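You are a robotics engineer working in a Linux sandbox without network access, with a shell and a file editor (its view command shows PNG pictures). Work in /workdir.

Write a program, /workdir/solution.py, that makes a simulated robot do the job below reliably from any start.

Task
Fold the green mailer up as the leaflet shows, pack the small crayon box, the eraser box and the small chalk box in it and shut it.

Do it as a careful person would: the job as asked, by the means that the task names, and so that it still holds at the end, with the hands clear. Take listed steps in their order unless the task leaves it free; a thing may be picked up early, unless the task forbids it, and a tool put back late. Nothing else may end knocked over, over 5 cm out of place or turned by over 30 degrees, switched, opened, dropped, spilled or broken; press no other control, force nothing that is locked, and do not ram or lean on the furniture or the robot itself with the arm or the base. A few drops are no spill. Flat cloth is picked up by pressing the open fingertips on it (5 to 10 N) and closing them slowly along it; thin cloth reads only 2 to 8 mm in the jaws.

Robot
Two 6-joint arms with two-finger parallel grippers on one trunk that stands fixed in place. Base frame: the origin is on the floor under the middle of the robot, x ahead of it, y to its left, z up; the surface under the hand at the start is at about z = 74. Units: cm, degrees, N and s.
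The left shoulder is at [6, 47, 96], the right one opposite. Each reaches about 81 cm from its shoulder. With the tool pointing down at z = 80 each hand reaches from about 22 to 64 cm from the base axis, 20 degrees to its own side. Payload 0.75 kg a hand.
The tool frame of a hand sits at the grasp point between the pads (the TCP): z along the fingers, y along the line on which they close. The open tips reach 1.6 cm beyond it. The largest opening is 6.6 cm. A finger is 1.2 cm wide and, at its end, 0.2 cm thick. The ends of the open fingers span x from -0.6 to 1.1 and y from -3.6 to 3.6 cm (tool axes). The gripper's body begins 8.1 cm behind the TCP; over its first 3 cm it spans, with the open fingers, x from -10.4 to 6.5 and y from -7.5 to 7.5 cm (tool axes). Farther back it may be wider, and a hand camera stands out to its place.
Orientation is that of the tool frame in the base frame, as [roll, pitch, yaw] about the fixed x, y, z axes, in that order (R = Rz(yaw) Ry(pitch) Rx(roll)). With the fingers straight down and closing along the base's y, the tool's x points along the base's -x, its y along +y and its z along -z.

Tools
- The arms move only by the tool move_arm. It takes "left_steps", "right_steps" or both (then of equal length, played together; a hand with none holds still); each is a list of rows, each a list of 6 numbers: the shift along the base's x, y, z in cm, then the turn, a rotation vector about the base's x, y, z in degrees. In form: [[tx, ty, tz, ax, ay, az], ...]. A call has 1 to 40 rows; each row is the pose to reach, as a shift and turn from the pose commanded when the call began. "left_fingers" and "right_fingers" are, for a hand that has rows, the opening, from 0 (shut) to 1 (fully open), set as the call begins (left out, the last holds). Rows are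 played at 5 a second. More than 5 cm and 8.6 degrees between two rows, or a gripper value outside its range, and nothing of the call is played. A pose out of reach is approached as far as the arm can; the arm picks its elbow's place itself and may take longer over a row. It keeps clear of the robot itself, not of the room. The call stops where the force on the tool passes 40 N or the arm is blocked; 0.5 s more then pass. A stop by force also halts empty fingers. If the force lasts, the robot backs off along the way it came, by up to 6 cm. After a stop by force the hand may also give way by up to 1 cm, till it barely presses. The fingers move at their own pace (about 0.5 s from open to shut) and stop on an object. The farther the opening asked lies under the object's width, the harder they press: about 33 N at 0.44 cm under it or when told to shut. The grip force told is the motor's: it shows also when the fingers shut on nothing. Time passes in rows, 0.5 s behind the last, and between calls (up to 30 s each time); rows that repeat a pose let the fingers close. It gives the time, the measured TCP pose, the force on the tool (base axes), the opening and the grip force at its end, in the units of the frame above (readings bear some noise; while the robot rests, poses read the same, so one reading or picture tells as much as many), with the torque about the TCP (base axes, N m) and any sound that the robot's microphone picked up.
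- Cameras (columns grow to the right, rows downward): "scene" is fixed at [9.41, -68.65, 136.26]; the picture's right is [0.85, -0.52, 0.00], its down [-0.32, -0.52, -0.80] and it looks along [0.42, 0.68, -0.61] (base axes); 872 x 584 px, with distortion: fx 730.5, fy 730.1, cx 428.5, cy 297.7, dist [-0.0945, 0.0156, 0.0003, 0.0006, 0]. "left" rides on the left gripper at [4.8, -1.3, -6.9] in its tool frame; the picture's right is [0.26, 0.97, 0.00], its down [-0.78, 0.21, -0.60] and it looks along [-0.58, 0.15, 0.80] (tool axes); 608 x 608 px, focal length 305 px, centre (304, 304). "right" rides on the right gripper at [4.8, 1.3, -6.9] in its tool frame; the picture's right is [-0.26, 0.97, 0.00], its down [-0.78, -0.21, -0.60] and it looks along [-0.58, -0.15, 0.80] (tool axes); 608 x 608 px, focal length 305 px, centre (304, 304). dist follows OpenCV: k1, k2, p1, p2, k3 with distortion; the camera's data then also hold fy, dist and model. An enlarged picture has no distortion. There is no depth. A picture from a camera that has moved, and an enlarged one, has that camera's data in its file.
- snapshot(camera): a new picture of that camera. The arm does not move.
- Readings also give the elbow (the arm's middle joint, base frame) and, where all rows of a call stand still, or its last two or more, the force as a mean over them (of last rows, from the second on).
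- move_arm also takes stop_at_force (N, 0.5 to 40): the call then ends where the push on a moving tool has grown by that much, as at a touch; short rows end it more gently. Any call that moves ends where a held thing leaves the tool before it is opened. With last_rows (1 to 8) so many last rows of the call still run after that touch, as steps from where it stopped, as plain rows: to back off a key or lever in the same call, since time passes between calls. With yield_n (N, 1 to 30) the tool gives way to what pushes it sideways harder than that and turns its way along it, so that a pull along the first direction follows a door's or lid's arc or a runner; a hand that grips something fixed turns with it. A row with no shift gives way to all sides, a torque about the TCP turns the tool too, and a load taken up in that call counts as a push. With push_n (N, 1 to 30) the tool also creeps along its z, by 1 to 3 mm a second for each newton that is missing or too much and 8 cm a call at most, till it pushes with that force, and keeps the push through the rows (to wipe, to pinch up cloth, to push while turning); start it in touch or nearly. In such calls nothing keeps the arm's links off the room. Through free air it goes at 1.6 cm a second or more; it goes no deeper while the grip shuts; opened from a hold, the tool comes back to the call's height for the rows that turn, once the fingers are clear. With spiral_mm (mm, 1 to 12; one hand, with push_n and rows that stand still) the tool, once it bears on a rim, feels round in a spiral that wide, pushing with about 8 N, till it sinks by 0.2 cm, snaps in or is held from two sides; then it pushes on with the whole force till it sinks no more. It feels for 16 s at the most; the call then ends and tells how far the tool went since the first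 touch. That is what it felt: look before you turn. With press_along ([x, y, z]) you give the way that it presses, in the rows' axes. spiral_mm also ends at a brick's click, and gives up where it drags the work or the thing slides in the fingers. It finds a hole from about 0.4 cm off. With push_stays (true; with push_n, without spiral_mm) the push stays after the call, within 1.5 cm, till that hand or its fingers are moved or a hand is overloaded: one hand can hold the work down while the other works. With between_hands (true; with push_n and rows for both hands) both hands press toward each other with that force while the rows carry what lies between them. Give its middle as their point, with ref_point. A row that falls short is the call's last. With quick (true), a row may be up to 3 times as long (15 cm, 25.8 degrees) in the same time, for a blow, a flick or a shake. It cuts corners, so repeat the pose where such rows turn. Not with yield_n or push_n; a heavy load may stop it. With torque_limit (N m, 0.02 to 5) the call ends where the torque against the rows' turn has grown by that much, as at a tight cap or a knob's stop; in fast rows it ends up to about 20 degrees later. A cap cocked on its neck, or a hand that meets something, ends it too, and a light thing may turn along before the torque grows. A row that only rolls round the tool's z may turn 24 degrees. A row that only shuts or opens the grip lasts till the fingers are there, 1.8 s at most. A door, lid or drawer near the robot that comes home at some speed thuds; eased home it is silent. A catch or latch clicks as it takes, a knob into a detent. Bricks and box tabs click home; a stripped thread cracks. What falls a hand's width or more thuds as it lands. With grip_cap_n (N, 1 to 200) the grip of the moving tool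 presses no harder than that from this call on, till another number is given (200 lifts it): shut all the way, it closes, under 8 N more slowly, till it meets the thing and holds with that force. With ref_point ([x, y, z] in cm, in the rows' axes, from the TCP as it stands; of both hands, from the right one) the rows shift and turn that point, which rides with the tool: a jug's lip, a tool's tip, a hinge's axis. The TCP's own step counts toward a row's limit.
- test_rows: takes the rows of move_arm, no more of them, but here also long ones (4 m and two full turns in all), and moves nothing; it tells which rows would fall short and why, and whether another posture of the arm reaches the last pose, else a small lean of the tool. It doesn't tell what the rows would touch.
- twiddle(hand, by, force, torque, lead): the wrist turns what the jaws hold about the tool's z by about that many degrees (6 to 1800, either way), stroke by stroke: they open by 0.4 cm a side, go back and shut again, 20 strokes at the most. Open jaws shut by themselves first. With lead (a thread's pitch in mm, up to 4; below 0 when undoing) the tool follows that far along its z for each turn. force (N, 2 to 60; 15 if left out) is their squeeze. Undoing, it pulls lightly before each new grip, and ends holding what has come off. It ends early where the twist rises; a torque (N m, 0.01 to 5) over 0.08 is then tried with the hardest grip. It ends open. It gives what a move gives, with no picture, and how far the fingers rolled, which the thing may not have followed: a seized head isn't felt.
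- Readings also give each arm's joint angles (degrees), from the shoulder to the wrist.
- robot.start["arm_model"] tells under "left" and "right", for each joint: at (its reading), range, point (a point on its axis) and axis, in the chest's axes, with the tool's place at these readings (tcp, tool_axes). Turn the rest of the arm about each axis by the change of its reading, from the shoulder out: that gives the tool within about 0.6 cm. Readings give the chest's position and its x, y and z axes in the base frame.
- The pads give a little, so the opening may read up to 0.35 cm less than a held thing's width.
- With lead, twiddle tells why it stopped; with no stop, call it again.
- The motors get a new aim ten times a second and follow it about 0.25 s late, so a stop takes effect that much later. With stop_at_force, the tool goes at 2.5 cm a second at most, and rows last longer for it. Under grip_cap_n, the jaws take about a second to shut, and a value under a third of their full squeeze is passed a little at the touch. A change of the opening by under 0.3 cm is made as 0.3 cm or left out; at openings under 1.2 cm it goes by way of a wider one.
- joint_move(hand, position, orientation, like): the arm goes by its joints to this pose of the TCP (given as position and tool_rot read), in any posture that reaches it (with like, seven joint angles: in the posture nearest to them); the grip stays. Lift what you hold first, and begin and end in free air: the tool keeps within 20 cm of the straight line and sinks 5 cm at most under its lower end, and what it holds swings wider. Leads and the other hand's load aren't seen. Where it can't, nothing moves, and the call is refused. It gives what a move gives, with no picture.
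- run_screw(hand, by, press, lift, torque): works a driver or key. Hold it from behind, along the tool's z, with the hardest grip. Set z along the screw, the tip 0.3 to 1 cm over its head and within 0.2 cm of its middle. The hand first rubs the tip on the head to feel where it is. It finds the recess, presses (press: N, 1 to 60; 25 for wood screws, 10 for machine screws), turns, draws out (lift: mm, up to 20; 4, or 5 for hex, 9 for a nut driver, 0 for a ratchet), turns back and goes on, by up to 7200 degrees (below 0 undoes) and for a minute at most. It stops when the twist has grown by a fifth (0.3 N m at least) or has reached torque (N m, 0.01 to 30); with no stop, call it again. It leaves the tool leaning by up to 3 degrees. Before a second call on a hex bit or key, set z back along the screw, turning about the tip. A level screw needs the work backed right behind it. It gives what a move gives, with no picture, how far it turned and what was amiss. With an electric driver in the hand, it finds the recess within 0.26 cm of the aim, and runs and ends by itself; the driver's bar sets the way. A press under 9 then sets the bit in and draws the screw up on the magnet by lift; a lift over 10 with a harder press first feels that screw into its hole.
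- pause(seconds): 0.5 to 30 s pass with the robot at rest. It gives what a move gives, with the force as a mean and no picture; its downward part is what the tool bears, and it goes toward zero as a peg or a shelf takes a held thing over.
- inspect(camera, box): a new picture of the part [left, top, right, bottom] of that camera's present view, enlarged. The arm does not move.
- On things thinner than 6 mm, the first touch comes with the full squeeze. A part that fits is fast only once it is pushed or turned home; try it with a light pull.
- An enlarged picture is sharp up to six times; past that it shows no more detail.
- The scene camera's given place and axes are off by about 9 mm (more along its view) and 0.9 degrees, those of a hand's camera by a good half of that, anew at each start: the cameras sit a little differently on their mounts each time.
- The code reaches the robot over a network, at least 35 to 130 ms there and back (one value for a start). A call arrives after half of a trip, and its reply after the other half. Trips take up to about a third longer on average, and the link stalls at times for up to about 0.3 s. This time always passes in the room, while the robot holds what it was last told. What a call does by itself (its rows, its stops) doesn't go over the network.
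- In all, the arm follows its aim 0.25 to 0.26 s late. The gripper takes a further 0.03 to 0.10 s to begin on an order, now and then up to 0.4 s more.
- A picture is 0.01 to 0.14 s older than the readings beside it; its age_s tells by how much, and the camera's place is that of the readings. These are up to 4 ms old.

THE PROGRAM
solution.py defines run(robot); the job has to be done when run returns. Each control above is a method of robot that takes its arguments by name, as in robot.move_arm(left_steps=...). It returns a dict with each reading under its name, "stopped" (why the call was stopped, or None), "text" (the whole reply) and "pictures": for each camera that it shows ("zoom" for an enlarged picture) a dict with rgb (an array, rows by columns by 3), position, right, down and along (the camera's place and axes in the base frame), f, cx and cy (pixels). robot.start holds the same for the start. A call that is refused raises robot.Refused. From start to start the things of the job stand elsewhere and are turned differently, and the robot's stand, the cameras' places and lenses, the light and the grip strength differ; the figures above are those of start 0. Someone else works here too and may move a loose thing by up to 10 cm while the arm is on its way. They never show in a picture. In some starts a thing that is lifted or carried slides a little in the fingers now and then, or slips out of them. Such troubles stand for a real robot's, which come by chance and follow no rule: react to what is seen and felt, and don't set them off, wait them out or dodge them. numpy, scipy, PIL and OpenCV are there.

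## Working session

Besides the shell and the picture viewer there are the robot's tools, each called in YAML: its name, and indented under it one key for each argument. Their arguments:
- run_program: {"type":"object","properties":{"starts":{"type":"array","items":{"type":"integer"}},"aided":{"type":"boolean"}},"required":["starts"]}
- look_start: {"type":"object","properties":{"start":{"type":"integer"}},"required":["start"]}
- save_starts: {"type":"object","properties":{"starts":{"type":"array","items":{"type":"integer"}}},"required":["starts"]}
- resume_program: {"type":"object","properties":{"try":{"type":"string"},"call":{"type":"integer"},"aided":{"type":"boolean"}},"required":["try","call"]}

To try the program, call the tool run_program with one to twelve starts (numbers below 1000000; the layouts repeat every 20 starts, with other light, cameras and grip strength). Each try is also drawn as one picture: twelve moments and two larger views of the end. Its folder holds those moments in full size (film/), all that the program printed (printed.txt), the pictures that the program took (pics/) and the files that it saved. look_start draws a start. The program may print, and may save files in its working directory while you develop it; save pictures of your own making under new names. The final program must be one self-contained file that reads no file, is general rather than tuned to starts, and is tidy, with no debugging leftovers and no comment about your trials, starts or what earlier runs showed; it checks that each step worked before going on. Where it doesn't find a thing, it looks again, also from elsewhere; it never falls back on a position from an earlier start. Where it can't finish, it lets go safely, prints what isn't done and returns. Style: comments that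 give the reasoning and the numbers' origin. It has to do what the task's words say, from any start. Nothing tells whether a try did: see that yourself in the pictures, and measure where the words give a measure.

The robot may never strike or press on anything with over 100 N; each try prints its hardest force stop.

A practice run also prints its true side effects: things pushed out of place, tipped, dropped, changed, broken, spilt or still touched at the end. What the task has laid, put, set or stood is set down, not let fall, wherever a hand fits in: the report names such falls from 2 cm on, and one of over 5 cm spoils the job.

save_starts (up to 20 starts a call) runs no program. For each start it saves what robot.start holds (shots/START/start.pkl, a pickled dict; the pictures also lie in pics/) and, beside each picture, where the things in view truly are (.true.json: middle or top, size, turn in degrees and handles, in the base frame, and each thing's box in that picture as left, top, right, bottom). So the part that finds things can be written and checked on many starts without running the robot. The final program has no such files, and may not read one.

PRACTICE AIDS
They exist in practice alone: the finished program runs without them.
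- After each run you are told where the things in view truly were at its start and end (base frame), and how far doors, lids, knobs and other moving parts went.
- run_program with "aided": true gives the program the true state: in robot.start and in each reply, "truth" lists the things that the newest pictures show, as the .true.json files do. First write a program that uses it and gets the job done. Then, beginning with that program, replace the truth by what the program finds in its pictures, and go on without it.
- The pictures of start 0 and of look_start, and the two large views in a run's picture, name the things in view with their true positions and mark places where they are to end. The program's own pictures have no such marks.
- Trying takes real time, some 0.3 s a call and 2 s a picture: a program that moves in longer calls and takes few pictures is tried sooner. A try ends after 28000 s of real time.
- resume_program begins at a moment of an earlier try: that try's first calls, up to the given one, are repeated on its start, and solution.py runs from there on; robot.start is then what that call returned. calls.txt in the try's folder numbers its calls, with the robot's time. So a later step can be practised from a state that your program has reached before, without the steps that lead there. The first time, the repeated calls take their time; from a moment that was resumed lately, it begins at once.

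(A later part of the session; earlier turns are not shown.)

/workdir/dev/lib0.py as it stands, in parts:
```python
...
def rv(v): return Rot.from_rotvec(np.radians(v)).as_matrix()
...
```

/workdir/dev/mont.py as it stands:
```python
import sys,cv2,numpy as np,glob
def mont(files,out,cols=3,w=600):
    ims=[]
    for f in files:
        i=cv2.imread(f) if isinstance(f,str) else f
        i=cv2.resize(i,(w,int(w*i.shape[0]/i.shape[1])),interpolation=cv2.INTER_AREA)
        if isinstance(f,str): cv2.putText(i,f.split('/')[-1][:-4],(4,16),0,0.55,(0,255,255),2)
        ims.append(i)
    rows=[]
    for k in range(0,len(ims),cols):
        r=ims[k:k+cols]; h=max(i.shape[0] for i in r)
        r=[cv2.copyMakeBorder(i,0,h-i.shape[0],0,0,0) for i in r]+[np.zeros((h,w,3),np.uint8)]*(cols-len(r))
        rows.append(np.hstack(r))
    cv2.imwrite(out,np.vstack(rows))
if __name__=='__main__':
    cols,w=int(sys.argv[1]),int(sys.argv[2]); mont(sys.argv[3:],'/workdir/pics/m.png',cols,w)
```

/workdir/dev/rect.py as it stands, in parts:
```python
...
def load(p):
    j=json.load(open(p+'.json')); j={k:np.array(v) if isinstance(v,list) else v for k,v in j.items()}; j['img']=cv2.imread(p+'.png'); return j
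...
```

run_program:
  starts: [2,17]
  aided: true

```text
start 2: the program ran to its end; ended at 81 s after 78 calls; force stops 0; side effects: none; picture: runs/005_start2/film.png
truly, at the start (base frame, cm): green mailer middle [34.3, -12.4, 74.1], turned -92.0 degrees; small crayon box middle [48.3, 23.2, 75.2], turned -99.0 degrees; green mailer inside top [34.7, -12.4, 74.3], turned -92.0 degrees; eraser box middle [39.9, 25.0, 75.2], turned -99.0 degrees; small chalk box middle [32.1, 26.8, 75.2], turned -99.0 degrees; green mailer left front ear middle [26.8, -0.9, 74.1], turned to -0.0 degrees (shut 90.0, open 0.0); green mailer front wall middle [26.3, -12.2, 74.1], turned to 0.0 degrees (shut 90.0, open 0.0); green mailer left outer wall middle [34.7, -0.1, 74.1], turned to -0.0 degrees (shut 90.0, open 0.0); green mailer left wall top middle [34.8, 3.1, 74.1], turned to -0.0 degrees (shut 90.0, open 0.0); green mailer left inner wall middle [34.9, 6.2, 74.1], turned to -0.0 degrees (shut 90.0, open 0.0); green mailer left back ear middle [42.6, -1.4, 74.1], turned to 0.0 degrees (shut 90.0, open 0.0); green mailer back wall middle [42.4, -12.6, 74.1], turned to -0.0 degrees (shut 90.0, open 0.0); green mailer right front ear middle [26.1, -23.4, 74.1], turned to -0.0 degrees (shut 90.0, open 0.0); green mailer right outer wall middle [34.0, -24.6, 74.1], turned to -0.0 degrees (shut 90.0, open 0.0); supply tray middle [39.9, 25.0, 74.5], turned -102.0 degrees; green mailer right wall top middle [33.9, -27.9, 74.1], turned to -0.0 degrees (shut 90.0, open 0.0)
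truly, at the end (base frame, cm): green mailer middle [34.3, -12.4, 74.1], turned -92.0 degrees; small crayon box middle [48.3, 23.2, 75.2], turned -99.0 degrees; green mailer inside top [34.7, -12.4, 74.3], turned -92.0 degrees; eraser box middle [39.9, 25.0, 75.2], turned -99.0 degrees; small chalk box middle [32.1, 26.8, 75.2], turned -99.0 degrees; green mailer right back ear middle [41.9, -23.9, 74.1], turned to 0.0 degrees (shut 90.0, open 0.0); green mailer back wall middle [42.4, -12.6, 74.1], turned to -0.0 degrees (shut 90.0, open 0.0); green mailer right lid wing middle [50.0, -23.2, 74.1], turned to 0.0 degrees (shut 90.0, open 0.0); green mailer lid middle [50.3, -12.8, 74.1], turned to -0.0 degrees (shut 90.0, open 0.0); green mailer right outer wall middle [34.0, -24.6, 74.1], turned to -0.0 degrees (shut 90.0, open 0.0); green mailer right wall top middle [33.9, -27.9, 74.1], turned to -0.0 degrees (shut 90.0, open 0.0); green mailer right inner wall middle [33.8, -31.0, 74.1], turned to -0.0 degrees (shut 90.0, open 0.0); green mailer tuck flap middle [57.8, -13.1, 74.1], turned to -0.0 degrees (shut 90.0, open 0.0); green mailer right front ear middle [26.1, -23.4, 74.1], turned to -0.0 degrees (shut 90.0, open 0.0); green mailer left back ear middle [42.6, -1.4, 74.1], turned to 0.0 degrees (shut 90.0, open 0.0); green mailer left lid wing middle [50.6, -2.5, 74.1], turned to 0.0 degrees (shut 90.0, open 0.0)
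truly, parts that move: green mailer left front ear turns from 90 (shut) to 0 (open) degrees: -0 at the start, -0 to -0 on the way, -0 at the end; green mailer front wall turns from 90 (shut) to 0 (open) degrees: 0 at the start, 0 to 0 on the way, 0 at the end; green mailer left outer wall turns from 90 (shut) to 0 (open) degrees: -0 at the start, -0 to -0 on the way, -0 at the end; green mailer left wall top turns from 90 (shut) to 0 (open) degrees: -0 at the start, -0 to -0 on the way, -0 at the end; green mailer left inner wall turns from 90 (shut) to 0 (open) degrees: -0 at the start, -0 to -0 on the way, -0 at the end; green mailer left back ear turns from 90 (shut) to 0 (open) degrees: 0 at the start, 0 to 0 on the way, 0 at the end; green mailer back wall turns from 90 (shut) to 0 (open) degrees: -0 at the start, -0 to -0 on the way, -0 at the end; green mailer right front ear turns from 90 (shut) to 0 (open) degrees: -0 at the start, -0 to -0 on the way, -0 at the end
t read [29.22 -3.17 88.74] err [-0.33  0.03 -1.36] [0.74 0.87 0.09] F [2.8, -6.0, -0.9] w 6.61 q [62.5, 35.6, 0.0, 71.5, 8.4, 60.8, 14.3]
left read [33.86 -0.68 89.86] err [-0.44  0.26 -0.24] [ 0.4   1.55 -0.21] F [-1.8, 3.3, -0.3] w 6.61 q [56.4, 35.5, 0.0, 69.5, 10.3, 64.0, -37.4]
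left read [34.12 22.74 90.09] err [-0.18 -0.17 -0.01] [-0.41  1.48 -0.69] F [2.9, -1.7, -1.3] w 6.61 q [19.3, 6.0, 0.0, 128.8, 62.7, 50.0, -115.6]
left read [36.87 15.15 90.25] err [-0.15  0.41  0.15] [-0.27  0.7   0.65] F [-2.7, 1.9, 0.0] w 6.61 q [26.1, 24.1, 0.0, 101.8, 54.3, 68.0, -54.6]
left read [33.9   4.11 89.99] err [-0.15  0.51 -0.11] [0.2  0.06 0.59] F [-3.9, 2.2, 0.7] w 6.61 q [40.5, 29.8, 0.0, 92.0, 56.8, 59.9, 1.6]
left read [25.9  17.56 88.28] err [-0.1  -0.06  0.18] [0.3 0.4 0.7] F [1.9, -1.9, -1.4] w 6.61 q [30.0, 10.3, 0.0, 147.0, 108.3, 55.2, -65.6]
left read [26.09  7.19 89.75] err [ 0.09  3.59 -0.35] [-4.09  3.25 -3.86] F [0.1, 2.8, 0.3] w 6.61 q [62.6, 7.1, 0.0, 133.1, 173.3, 12.4, -101.3]
left read [26.25  6.41 89.69] err [ 0.25 13.74 -0.41] [  1.33 -26.47 -29.67] F [-1.1, 2.1, 0.6] w 6.61 q [63.1, 8.2, 0.0, 131.2, 175.1, 11.0, -100.1]
left read [33.97  5.07 89.54] err [-0.33 13.37 -0.56] [ -4.88 -31.19 -23.91] F [-2.4, 2.1, 0.4] w 6.61 q [49.0, 17.0, 0.0, 112.5, 63.6, 21.0, 49.4]
left read [32.51  5.53 89.6 ] err [ 0.01 13.51 -0.5 ] [ -5.03 -21.39 -32.72] F [-1.6, 3.9, -0.2] w 6.61 q [55.4, 17.8, 0.0, 102.3, 8.6, 35.1, 103.4]
left read [27.61  5.17 94.5 ] err [ 0.17 13.53 -1.6 ] [-11.37 -12.44 -33.73] F [0.5, -0.1, -2.7] w 6.61 q [56.5, 11.6, 0.0, 101.7, 20.6, 46.1, 53.8]
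left read [26.97  5.77 91.56] err [-0.32 13.35 -0.54] [-12.06  -3.04 -37.35] F [-2.5, 2.7, -0.7] w 6.61 q [53.6, 16.9, 0.0, 99.8, 28.3, 53.0, 0.0]
right read [ 35.84 -11.76  83.84] err [-0.16 -1.76 -0.16] [-4.86  3.99  3.67] F [-2.4, -2.5, 1.9] w 6.61 q [29.6, 30.0, 0.0, 117.3, 92.0, 52.7, -136.9]
right read [ 35.85 -11.73  83.85] err [-0.15 -1.73 -0.15] [-4.87  3.94  3.78] F [-2.0, -1.6, 1.9] w 0.0 q [29.6, 30.1, 0.0, 117.2, 91.9, 52.7, -136.9]
right read [ 35.97 -11.15  84.06] err [-0.03 -1.15  0.06] [4.32 2.54 3.61] F [0.9, 1.5, 1.8] w 0.0 q [28.6, 34.1, 0.0, 117.8, 101.3, 60.7, -57.9]
right read [ 44.28 -19.86  83.35] err [-3.72  2.14 -0.65] [21.65 22.28 14.27] F [3.1, 1.3, -2.4] w 0.0 q [34.8, 19.9, 0.0, 125.7, 173.8, 10.6, -140.3]
right read [ 44.25 -19.88  83.36] err [-3.75  2.12 -0.64] [21.42 22.03 14.26] F [3.6, 0.6, -1.4] w 6.59 q [35.0, 19.8, 0.0, 125.8, 176.1, 10.8, -142.7]

start 17: the program ran to its end; ended at 75 s after 78 calls; force stops 0; side effects: none; picture: runs/005_start17/film.png
truly, at the start (base frame, cm): green mailer middle [37.8, -14.5, 74.1], turned -95.0 degrees; small crayon box middle [51.7, 22.6, 75.2], turned -80.0 degrees; green mailer inside top [38.2, -14.5, 74.3], turned -95.0 degrees; eraser box middle [43.1, 21.5, 75.2], turned -80.0 degrees; small chalk box middle [35.2, 20.5, 75.2], turned -80.0 degrees; green mailer front wall middle [29.8, -13.7, 74.1], turned to 0.0 degrees (shut 90.0, open 0.0); supply tray middle [43.1, 21.5, 74.5], turned -83.0 degrees; green mailer left front ear middle [30.9, -2.6, 74.1], turned to -0.0 degrees (shut 90.0, open 0.0); green mailer right front ear middle [28.9, -24.9, 74.1], turned to -0.0 degrees (shut 90.0, open 0.0); green mailer left outer wall middle [38.9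, -2.2, 74.1], turned to -0.0 degrees (shut 90.0, open 0.0); green mailer left inner wall middle [39.5, 4.1, 74.1], turned to -0.0 degrees (shut 90.0, open 0.0); green mailer right outer wall middle [36.7, -26.7, 74.1], turned to -0.0 degrees (shut 90.0, open 0.0); green mailer left wall top middle [39.2, 1.0, 74.1], turned to -0.0 degrees (shut 90.0, open 0.0); green mailer back wall middle [45.9, -15.2, 74.1], turned to -0.0 degrees (shut 90.0, open 0.0); green mailer right wall top middle [36.4, -29.9, 74.1], turned to -0.0 degrees (shut 90.0, open 0.0); green mailer left back ear middle [46.7, -4.0, 74.1], turned to 0.0 degrees (shut 90.0, open 0.0)
truly, at the end (base frame, cm): green mailer middle [37.8, -14.5, 74.1], turned -95.0 degrees; small crayon box middle [51.7, 22.6, 75.2], turned -80.0 degrees; green mailer inside top [38.2, -14.5, 74.3], turned -95.0 degrees; eraser box middle [43.1, 21.5, 75.2], turned -80.0 degrees; small chalk box middle [35.2, 20.5, 75.2], turned -80.0 degrees; green mailer back wall middle [45.9, -15.2, 74.1], turned to -0.0 degrees (shut 90.0, open 0.0); green mailer right back ear middle [44.7, -26.3, 74.1], turned to 0.0 degrees (shut 90.0, open 0.0); green mailer lid middle [53.7, -15.9, 74.1], turned to -0.0 degrees (shut 90.0, open 0.0); green mailer right lid wing middle [52.8, -26.1, 74.1], turned to 0.0 degrees (shut 90.0, open 0.0); green mailer right outer wall middle [36.7, -26.7, 74.1], turned to -0.0 degrees (shut 90.0, open 0.0); green mailer right wall top middle [36.4, -29.9, 74.1], turned to -0.0 degrees (shut 90.0, open 0.0); green mailer left back ear middle [46.7, -4.0, 74.1], turned to 0.0 degrees (shut 90.0, open 0.0); green mailer front wall middle [29.8, -13.7, 74.1], turned to 0.0 degrees (shut 90.0, open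 0.0); green mailer left lid wing middle [54.6, -5.6, 74.1], turned to 0.0 degrees (shut 90.0, open 0.0); green mailer tuck flap middle [61.2, -16.5, 74.1], turned to -0.0 degrees (shut 90.0, open 0.0); green mailer right inner wall middle [36.2, -33.0, 74.1], turned to -0.0 degrees (shut 90.0, open 0.0)
truly, parts that move: green mailer front wall turns from 90 (shut) to 0 (open) degrees: 0 at the start, 0 to 0 on the way, 0 at the end; green mailer left front ear turns from 90 (shut) to 0 (open) degrees: -0 at the start, -0 to -0 on the way, -0 at the end; green mailer right front ear turns from 90 (shut) to 0 (open) degrees: -0 at the start, -0 to -0 on the way, -0 at the end; green mailer left outer wall turns from 90 (shut) to 0 (open) degrees: -0 at the start, -0 to -0 on the way, -0 at the end; green mailer left inner wall turns from 90 (shut) to 0 (open) degrees: -0 at the start, -0 to -0 on the way, -0 at the end; green mailer right outer wall turns from 90 (shut) to 0 (open) degrees: -0 at the start, -0 to -0 on the way, -0 at the end; green mailer left wall top turns from 90 (shut) to 0 (open) degrees: -0 at the start, -0 to -0 on the way, -0 at the end; green mailer back wall turns from 90 (shut) to 0 (open) degrees: -0 at the start, -0 to -0 on the way, -0 at the end
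read [32.76 -5.2  88.4 ] err [-0.29  0.1  -1.7 ] [1.02 1.02 0.11] F [3.6, -7.5, -0.7] w 6.61 q [60.2, 44.0, 0.0, 57.0, 8.4, 67.6, 13.0]
left read [37.51 -2.79 89.62] err [-0.29  0.25 -0.48] [ 0.5   1.55 -0.21] F [-5.1, 6.0, 0.2] w 6.61 q [54.4, 44.8, 0.0, 53.1, 10.2, 71.5, -38.0]
left read [37.6  20.91 89.89] err [-0.2   0.1  -0.21] [ 0.08  1.77 -0.27] F [3.6, -2.4, -2.7] w 6.61 q [20.5, 11.9, 0.0, 120.1, 60.6, 50.2, -111.1]
left read [40.33 13.12 89.9 ] err [-0.19  0.48 -0.2 ] [-0.54  0.83  0.35] F [-4.0, 2.9, 0.9] w 6.61 q [26.3, 30.9, 0.0, 90.7, 53.3, 70.7, -51.0]
left read [37.39  1.88 89.96] err [-0.16  0.38 -0.14] [0.34 0.23 0.66] F [-4.8, 3.6, -0.4] w 6.61 q [39.9, 36.8, 0.0, 79.3, 54.1, 63.8, 6.9]
left read [25.79 15.33 88.15] err [-0.21 -0.19  0.05] [0.2 0.8 0.5] F [2.1, -2.1, -3.1] w 6.61 q [34.5, 11.8, 0.0, 144.5, 111.9, 53.4, -64.8]
left read [25.93  5.12 89.53] err [-0.07  3.62 -0.57] [-4.56  3.54 -4.45] F [-0.9, 2.8, 1.1] w 6.61 q [64.1, 9.9, 0.0, 129.5, 175.3, 11.8, -102.3]
left read [26.22  4.38 89.51] err [-0.41 13.81 -0.59] [  0.69 -25.67 -29.69] F [-1.7, 2.4, 0.5] w 6.61 q [64.3, 11.0, 0.0, 127.3, 175.6, 9.9, -99.1]
left read [36.98  3.43 89.42] err [-0.82 13.83 -0.68] [ -5.74 -31.23 -23.37] F [-3.4, 2.7, 0.6] w 6.61 q [47.1, 21.9, 0.0, 105.1, 61.3, 23.4, 51.5]
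left read [34.43  7.05 88.35] err [-0.67 14.13 -1.75] [ -5.11 -20.28 -32.62] F [0.6, -0.8, -2.8] w 6.61 q [51.7, 19.2, 0.0, 102.8, 12.6, 34.8, 97.0]
left read [29.54  6.56 94.45] err [-0.5  14.02 -1.65] [-12.41 -11.95 -34.11] F [-0.4, -1.1, -2.1] w 6.61 q [52.5, 11.6, 0.0, 102.0, 23.9, 47.3, 47.7]
left read [29.56  4.93 91.58] err [-0.93 13.61 -0.52] [-12.48  -2.03 -37.41] F [-3.0, 3.6, -0.3] w 6.61 q [51.2, 21.0, 0.0, 93.4, 28.8, 56.8, -1.4]
right read [ 36.01 -11.12  83.91] err [ 0.01 -1.12 -0.09] [-2.72  2.66  2.  ] F [-1.7, -0.6, 1.3] w 6.61 q [30.4, 30.6, 0.0, 118.0, 97.2, 52.7, -141.2]
right read [ 35.96 -11.09  83.95] err [-0.04 -1.09 -0.05] [-2.63  2.64  2.3 ] F [-2.5, -0.7, 1.1] w 0.0 q [30.4, 30.6, 0.0, 117.9, 97.1, 52.9, -141.3]
right read [ 36.19 -10.74  84.15] err [ 0.19 -0.74  0.15] [2.18 1.23 1.78] F [0.0, 0.5, 1.9] w 0.0 q [30.0, 32.5, 0.0, 118.4, 102.8, 56.9, -57.8]
right read [ 43.85 -18.84  83.23] err [-4.15  3.16 -0.77] [22.96 22.76 14.41] F [1.4, 1.7, -2.5] w 0.0 q [36.2, 20.4, 0.0, 125.2, 174.5, 11.0, -139.1]
right read [ 43.74 -18.85  83.14] err [-4.26  3.15 -0.86] [22.66 23.09 14.57] F [1.7, 1.3, -3.4] w 6.61 q [36.2, 20.4, 0.0, 125.2, 173.8, 10.6, -138.6]
```

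```bash
cd /workdir; ls runs; cat runs/005*/printed.txt | cut -c1-150 | head -40
```

```text
002_start0
003_start0
004_start4
005_start17
005_start2
right read [ 28.03 -14.33  99.95] err [ 0.01  0.17 -0.15] [-0.4  0.3 -0.1] F [1.9, 3.8, 0.2] w 6.61 q [56.0, 7.8, 0.0, 91.7, 0.1, 81.0, 56.1]
right read [ 30.91 -14.46  92.59] err [-0.12  0.04  0.49] [ 0.6 -0.4 -0.1] F [0.0, 0.0, 1.7] w 6.61 q [52.5, 13.7, 0.0, 98.2, 0.1, 67.4, 52.5]
right read [ 33.16 -14.66  86.51] err [-0.12 -0.16  0.41] [ 0.6 -0.4  0. ] F [0.6, 0.7, 1.6] w 6.61 q [49.9, 20.9, 0.0, 100.0, 0.1, 58.4, 49.8]
right read [ 33.3  -18.77  89.82] err [-0.24 -0.01 -0.28] [-0.07  1.49 -0.31] F [2.3, 3.7, -0.8] w 6.61 q [45.5, 14.0, 0.0, 103.5, 1.1, 63.5, 0.2]
right read [ 37.33 -20.75  90.25] err [-0.47 -0.23  0.15] [-0.29  2.   -0.31] F [-3.2, -1.6, 0.1] w 6.61 q [39.5, 16.8, 0.0, 98.5, 1.1, 66.5, -50.7]
right read [ 37.55 -34.19  90.15] err [-0.25 -0.19  0.05] [0.41 1.9  0.61] F [3.1, 0.6, -1.1] w 6.61 q [4.9, 4.7, 0.0, 122.2, 36.5, 58.3, -106.4]
right read [ 39.42 -30.55  90.39] err [-0.32 -0.34  0.29] [ 0.66  1.3  -0.12] F [-4.4, -1.4, 0.9] w 6.61 q [9.6, 19.7, 0.0, 102.2, 32.8, 79.1, -53.0]
right read [ 37.51 -23.93  89.78] err [-0.09 -0.19 -0.32] [ 0.05  0.99 -0.49] F [4.5, 0.3, -1.2] w 6.61 q [19.4, 19.7, 0.0, 103.3, 36.2, 73.0, -1.1]
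right read [ 29.33 -31.11  88.48] err [-0.27  0.07  0.38] [ 0.8  0.7 -0.3] F [1.9, 0.4, -1.2] w 6.61 q [1.0, 1.1, 0.0, 144.6, 65.7, 58.2, -47.5]
right read [ 26.08 -24.7   89.96] err [ 0.08 -0.96 -0.14] [1.68 2.36 1.44] F [1.5, 0.1, -1.0] w 6.61 q [45.1, -18.8, 0.0, 152.3, 27.0, 9.7, 26.2]
right read [ 27.45 -16.45  90.08] err [ 0.31 -1.23 -0.02] [ 2.36 -0.59  0.4 ] F [-1.1, -3.2, -0.4] w 6.61 q [58.3, -3.3, 0.0, 132.4, -16.5, 22.2, 120.
right read [ 37.65 -15.4   90.04] err [-0.15 -1.07 -0.06] [ 0.9  -1.78 -0.76] F [-2.3, -1.4, -0.4] w 6.61 q [38.3, 14.7, 0.0, 104.9, 20.7, 47.4, 116.3
right read [37.96 -9.5  89.82] err [ 0.16 -1.02 -0.28] [ 0.79 -2.   -0.31] F [-3.0, -4.0, -0.1] w 6.61 q [49.9, 29.8, 0.0, 78.2, -1.0, 70.1, 140.6]
right read [32.51 -9.59 95.18] err [ 0.56 -0.94 -0.92] [ 1.77  0.34 -1.11] F [3.8, 3.7, -0.3] w 6.61 q [54.1, 20.7, 0.0, 82.4, 1.4, 75.7, 99.8]
right read [ 31.15 -15.38  91.47] err [ 0.12 -0.88 -0.63] [ 1.42  2.99 -0.64] F [2.6, 4.5, -0.7] w 6.61 q [50.0, 14.5, 0.0, 99.4, 3.5, 67.0, 49.2]
left read [27.63 -6.34 99.84] err [ 0.26  0.19 -0.26] [ 0.9 -0.3  0.1] F [-1.9, 7.6, -2.6] w 6.61 q [66.1, 38.1, 0.0, 45.7, 5.5, 83.2, 66.0]
left read [30.24 -8.43 91.6 ] err [-0.25  0.25 -0.5 ] [ 1.1 -0.1  0.4] F [-3.6, 6.9, -0.3] w 6.61 q [64.5, 47.4, 0.0, 44.4, 6.0, 75.6, 63.9]
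left read [32.06 -9.03 85.64] err [-0.46  0.25 -0.46] [1.  0.  0.4] F [-4.1, 7.5, 0.5] w 6.61 q [63.1, 53.8, 0.0, 43.7, 6.6, 70.1, 61.9]
left read [32.76 -5.2  88.4 ] err [-0.29  0.1  -1.7 ] [1.02 1.02 0.11] F [3.6, -7.5, -0.7] w 6.61 q [60.2, 44.0, 0.0, 57.0, 8.4, 67.6, 13.0]
left read [37.51 -2.79 89.62] err [-0.29  0.25 -0.48] [ 0.5   1.55 -0.21] F [-5.1, 6.0, 0.2] w 6.61 q [54.4, 44.8, 0.0, 53.1, 10.2, 71.5, -38.0]
left read [37.6  20.91 89.89] err [-0.2   0.1  -0.21] [ 0.08  1.77 -0.27] F [3.6, -2.4, -2.7] w 6.61 q [20.5, 11.9, 0.0, 120.1, 60.6, 50.2, -111.1]
left read [40.33 13.12 89.9 ] err [-0.19  0.48 -0.2 ] [-0.54  0.83  0.35] F [-4.0, 2.9, 0.9] w 6.61 q [26.3, 30.9, 0.0, 90.7, 53.3, 70.7, -51.0]
left read [37.39  1.88 89.96] err [-0.16  0.38 -0.14] [0.34 0.23 0.66] F [-4.8, 3.6, -0.4] w 6.61 q [39.9, 36.8, 0.0, 79.3, 54.1, 63.8, 6.9]
left read [25.79 15.33 88.15] err [-0.21 -0.19  0.05] [0.2 0.8 0.5] F [2.1, -2.1, -3.1] w 6.61 q [34.5, 11.8, 0.0, 144.5, 111.9, 53.4, -64.8]
left read [25.93  5.12 89.53] err [-0.07  3.62 -0.57] [-4.56  3.54 -4.45] F [-0.9, 2.8, 1.1] w 6.61 q [64.1, 9.9, 0.0, 129.5, 175.3, 11.8, -102.3]
left read [26.22  4.38 89.51] err [-0.41 13.81 -0.59] [  0.69 -25.67 -29.69] F [-1.7, 2.4, 0.5] w 6.61 q [64.3, 11.0, 0.0, 127.3, 175.6, 9.9, -99.1]
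left read [36.98  3.43 89.42] err [-0.82 13.83 -0.68] [ -5.74 -31.23 -23.37] F [-3.4, 2.7, 0.6] w 6.61 q [47.1, 21.9, 0.0, 105.1, 61.3, 23.4, 51.5]
left read [34.43  7.05 88.35] err [-0.67 14.13 -1.75] [ -5.11 -20.28 -32.62] F [0.6, -0.8, -2.8] w 6.61 q [51.7, 19.2, 0.0, 102.8, 12.6, 34.8, 97.0]
left read [29.54  6.56 94.45] err [-0.5  14.02 -1.65] [-12.41 -11.95 -34.11] F [-0.4, -1.1, -2.1] w 6.61 q [52.5, 11.6, 0.0, 102.0, 23.9, 47.3, 47.7]
left read [29.56  4.93 91.58] err [-0.93 13.61 -0.52] [-12.48  -2.03 -37.41] F [-3.0, 3.6, -0.3] w 6.61 q [51.2, 21.0, 0.0, 93.4, 28.8, 56.8, -1.4]
right read [ 36.01 -11.12  83.91] err [ 0.01 -1.12 -0.09] [-2.72  2.66  2.  ] F [-1.7, -0.6, 1.3] w 6.61 q [30.4, 30.6, 0.0, 118.0, 97.2, 52.7, -141.2
right read [ 35.96 -11.09  83.95] err [-0.04 -1.09 -0.05] [-2.63  2.64  2.3 ] F [-2.5, -0.7, 1.1] w 0.0 q [30.4, 30.6, 0.0, 117.9, 97.1, 52.9, -141.3]
right read [ 36.19 -10.74  84.15] err [ 0.19 -0.74  0.15] [2.18 1.23 1.78] F [0.0, 0.5, 1.9] w 0.0 q [30.0, 32.5, 0.0, 118.4, 102.8, 56.9, -57.8]
right read [ 43.85 -18.84  83.23] err [-4.15  3.16 -0.77] [22.96 22.76 14.41] F [1.4, 1.7, -2.5] w 0.0 q [36.2, 20.4, 0.0, 125.2, 174.5, 11.0, -139.1]
right read [ 43.74 -18.85  83.14] err [-4.26  3.15 -0.86] [22.66 23.09 14.57] F [1.7, 1.3, -3.4] w 6.61 q [36.2, 20.4, 0.0, 125.2, 173.8, 10.6, -138.6
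right read [ 25.99 -12.09 100.09] err [-0.01  0.31 -0.01] [-0.1  0.1  0.4] F [2.1, 4.7, 1.5] w 6.61 q [60.2, 9.1, 0.0, 89.7, 0.1, 81.3, 59.8]
right read [ 27.27 -12.09  92.67] err [-0.26  0.31  0.57] [ 0.8 -0.4  0.3] F [0.2, 0.0, 2.0] w 6.61 q [58.6, 13.4, 0.0, 98.5, 0.1, 67.3, 58.2]
right read [ 29.6  -12.27  86.68] err [-0.18  0.13  0.58] [ 0.8 -0.5  0.2] F [1.0, 1.0, 1.6] w 6.61 q [55.8, 20.2, 0.0, 100.7, 0.1, 58.2, 55.5]
right read [ 29.85 -16.41  89.88] err [-0.19  0.25 -0.22] [ 0.36  1.34 -0.21] F [3.0, 3.8, -0.8] w 6.61 q [51.4, 12.9, 0.0, 105.1, 1.5, 62.7, 5.9]
right read [ 33.87 -18.5   90.38] err [-0.43 -0.08  0.28] [-0.3   2.3  -0.11] F [-2.5, -3.0, 0.1] w 6.61 q [44.9, 15.0, 0.0, 100.9, 1.5, 66.0, -45.6]
```

```bash
cd /workdir/dev; cat > model.py <<'E'
import numpy as np, cv2
from lib0 import *
T=0.28
def _sym(h): return h+[(-x,y) for x,y in h[::-1]]
def _panels():
    P={}
    def add(n,par,piv,ax,poly): P[n]=dict(parent=par,pivot=np.array([*piv,0.]),axis=np.array([*ax,0.]),poly=np.array(poly,float))
    add('base',None,(0,0),(1,0),_sym([(9.3,-5.15),(9.3,5.15)]))
    add('front','base',(0,-5.15),(-1,0),_sym([(0,-9.78),(0.6,-9.93),(1.0,-10.35),(1.12,-10.84),(9.0,-10.84),(9.0,-5.15)])[1:])
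    add('back','base',(0,5.15),(1,0),_sym([(9.0,5.15),(9.0,10.96)]))
    add('lid','back',(0,10.96),(1,0),_sym([(8.26,10.96),(8.26,20.93)]))
    add('tuck','lid',(0,20.93),(1,0),_sym([(7.78,20.93),(7.78,23.9),(7.62,24.7),(7.2,25.38),(6.48,25.9),(5.65,26.07)]))
    for n,s in (('L',-1),('R',1)):
        def side(name,par,x,poly): add(name+n,par,(s*x,0),(0,-s),[(s*a,b) for a,b in poly])
        ear=[(9.0,5.47),(13.33,5.47),(13.73,5.9),(13.73,9.08),(11.27,10.52),(9.0,10.66)]
        side('earF','front',9.0,[(a,-b) for a,b in ear]); side('earB','back',9.0,ear)
        side('outer','base',9.3,[(9.3,-5.15),(10,-5.27),(15.14,-5.27),(15.14,5.27),(10,5.27),(9.3,5.15)])
        side('top','outer'+n,15.14,[(15.14,-4.85),(15.81,-4.83),(15.81,4.83),(15.14,4.85)])
        side('inner','top'+n,15.81,[(15.81,-4.83),(21.35,-4.54),(21.35,4.54),(15.81,4.83)])
        side('wing','lid',8.26,[(8.26,11.24),(9.0,11.33),(9.82,11.67),(10.56,12.18),(11.51,13.11),(12.56,14.51),(13.14,15.47),(13.14,18.5),(8.26,20.25)])
    for p in P.values():
        a=p['poly']
        if np.sum(a[:,0]*np.roll(a[:,1],-1)-a[:,1]*np.roll(a[:,0],-1))<0: p['poly']=a[::-1]
    return P
PANELS=_panels(); NAMES=list(PANELS); IDX={n:i for i,n in enumerate(NAMES)}
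def frames(ang):
    """flat coordinates -> mailer coordinates, for each panel"""
    F={}
    for n,p in PANELS.items():
        if p['parent'] is None: F[n]=(np.eye(3),np.zeros(3)); continue
        R0,t0=F[p['parent']]; R=rv(p['axis']*ang.get(n,0.))
        F[n]=(R0@R,t0+R0@(p['pivot']-R@p['pivot']))
    return F
def inside(poly,xy):
    x,y=xy[:,0:1],xy[:,1:2]; a=poly; b=np.roll(poly,-1,0)
    c=((a[:,1]>y)!=(b[:,1]>y))&(x<(b[:,0]-a[:,0])*(y-a[:,1])/(b[:,1]-a[:,1]+1e-12)+a[:,0])
    return c.sum(1)%2==1
def cast(F,o,d):
    """depth along rays o+s*d to each panel"""
    S=np.full((len(d),len(NAMES)),np.inf)
    for i,n in enumerate(NAMES):
        R,t=F[n]; oo=(o-t)@R; dd=d@R
        s=-oo[2]/np.where(np.abs(dd[:,2])<1e-9,1e-9,dd[:,2]); q=oo[:2]+s[:,None]*dd[:,:2]
        m=(s>0)&inside(PANELS[n]['poly'],q); S[m,i]=s[m]
    return S
def _samples(step=0.45):
    out=[]
    for i,n in enumerate(NAMES):
        a=PANELS[n]['poly']
        for p,q in zip(a,np.roll(a,-1,0)):
            L=np.linalg.norm(q-p); k=int(round(L/step)); t=(q-p)/L
            for j in range(k): out.append([i,*(p+(q-p)*(j+.5)/k),*t])
    return np.array(out)
SAMP=_samples()
def project(c,P):
    d=(P-c['p'])@c['R']; z=np.maximum(d[...,2],1e-3); x=d[...,0]/z; y=d[...,1]/z
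    if c.get('dist') is not None:
        k1,k2,p1,p2,k3=c['dist']; r2=np.minimum(x*x+y*y,1.5); k=1+k1*r2+k2*r2*r2
        x,y=x*k+2*p1*x*y+p2*(r2+2*x*x),y*k+p1*(r2+2*y*y)+2*p2*x*y
    return np.stack([x*c['f']+c['cx']-.5,y*c['fy']+c['cy']-.5],-1)
def camera(pic):
    R=np.array([pic['right'],pic['down'],pic['along']],float).T; u,_,v=np.linalg.svd(R)
    return dict(p=np.array(pic['position'],float),R=u@v,f=pic['f'],fy=pic.get('fy',pic['f']),cx=pic['cx'],cy=pic['cy'],dist=pic.get('dist'),rgb=pic.get('rgb'))
def loadcam(path):
    import json
    j=json.load(open(path+'.json')); j['rgb']=cv2.imread(path+'.png')[...,::-1].copy(); return camera(j)
def to_mailer(c,pm,Rm): return {**c,'p':(c['p']-pm)@Rm,'R':Rm.T@c['R']}
def draw(c,ang,img=None,col=(0,0,255),k=1):
    """c in mailer coordinates"""
    if img is None: img=cv2.resize(c['rgb'][...,::-1].copy(),None,fx=k,fy=k,interpolation=cv2.INTER_CUBIC)
    F=frames(ang); S=_samples(0.2); P=np.zeros((len(S),3))
    for i,n in enumerate(NAMES):
        m=S[:,0]==i; R,t=F[n]; P[m]=np.c_[S[m,1:3],np.zeros(m.sum())]@R.T+t
    D=cast(F,c['p'],P-c['p']); vis=D.min(1)>0.99
    for (u,v),w,z in zip(project(c,P),vis,(P-c['p'])@c['R'][:,2]):
        if w and z>1 and abs(u)<5000 and abs(v)<5000: cv2.circle(img,(int(round((u+.5)*k-.5)),int(round((v+.5)*k-.5))),1 if k>1 else 0,col,-1)
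    return img
E
cat > col.py <<'E'
from model import *
ims=[]
for i,c in [(0,'right'),(9,'right'),(16,'right'),(19,'scene'),(14,'scene'),(13,'scene'),(7,'right'),(4,'left')]:
    a=cv2.imread(f'/workdir/shots/{i}/pics/000_{c}.png')[:584,:608] if c!='scene' else cv2.imread(f'/workdir/shots/{i}/pics/000_{c}.png')[:,130:738]
    f=cv2.GaussianBlur(a.astype(np.float32),(0,0),0.7)+12
    g=np.log(f[...,1])-0.5*np.log(f[...,0]*f[...,2])
    g2=np.log(f[...,1])-np.log(np.maximum(f[...,0],f[...,2]))
    print(i,c,np.percentile(g2[g2>0.15],[5,25,50,75,95]),np.percentile(g2[(f.min(2)>110)],[1,50,99]),np.percentile(f.max(2)[g2>0.2]-12,[1,10,50,90]))
    ims+= [cv2.applyColorMap(np.clip((g2+0.2)*300,0,255).astype(np.uint8),cv2.COLORMAP_JET)]
from mont import mont
mont(ims,'/workdir/pics/m.png',4,400)
E
python3 col.py
```

```text
0 right [0.34 0.42 0.44 0.46 0.49] [-0.11 -0.04  0.12] [ 53.44  90.16 111.32 127.29]
9 right [0.29 0.36 0.38 0.4  0.44] [-0.16 -0.01  0.41] [ 49.06  97.92 159.47 173.18]
16 right [0.3  0.34 0.37 0.4  0.43] [-0.16 -0.11 -0.06] [30.13 61.74 89.87 98.57]
19 scene [0.26 0.35 0.38 0.4  0.44] [-0.15 -0.09 -0.03] [ 42.06  71.55 118.89 129.49]
14 scene [0.2  0.3  0.38 0.4  0.5 ] [-0.11 -0.03  0.03] [ 34.31  62.34 101.02 119.97]
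13 scene [0.31 0.43 0.45 0.47 0.52] [-0.08  0.    0.48] [ 51.67  92.53 169.68 183.09]
7 right [0.35 0.4  0.42 0.44 0.47] [-0.12 -0.04  0.13] [ 58.49  92.86 121.02 136.53]
4 left [0.33 0.4  0.42 0.44 0.47] [-0.14 -0.06 -0.01] [ 67.2   85.41  98.14 111.25]
```

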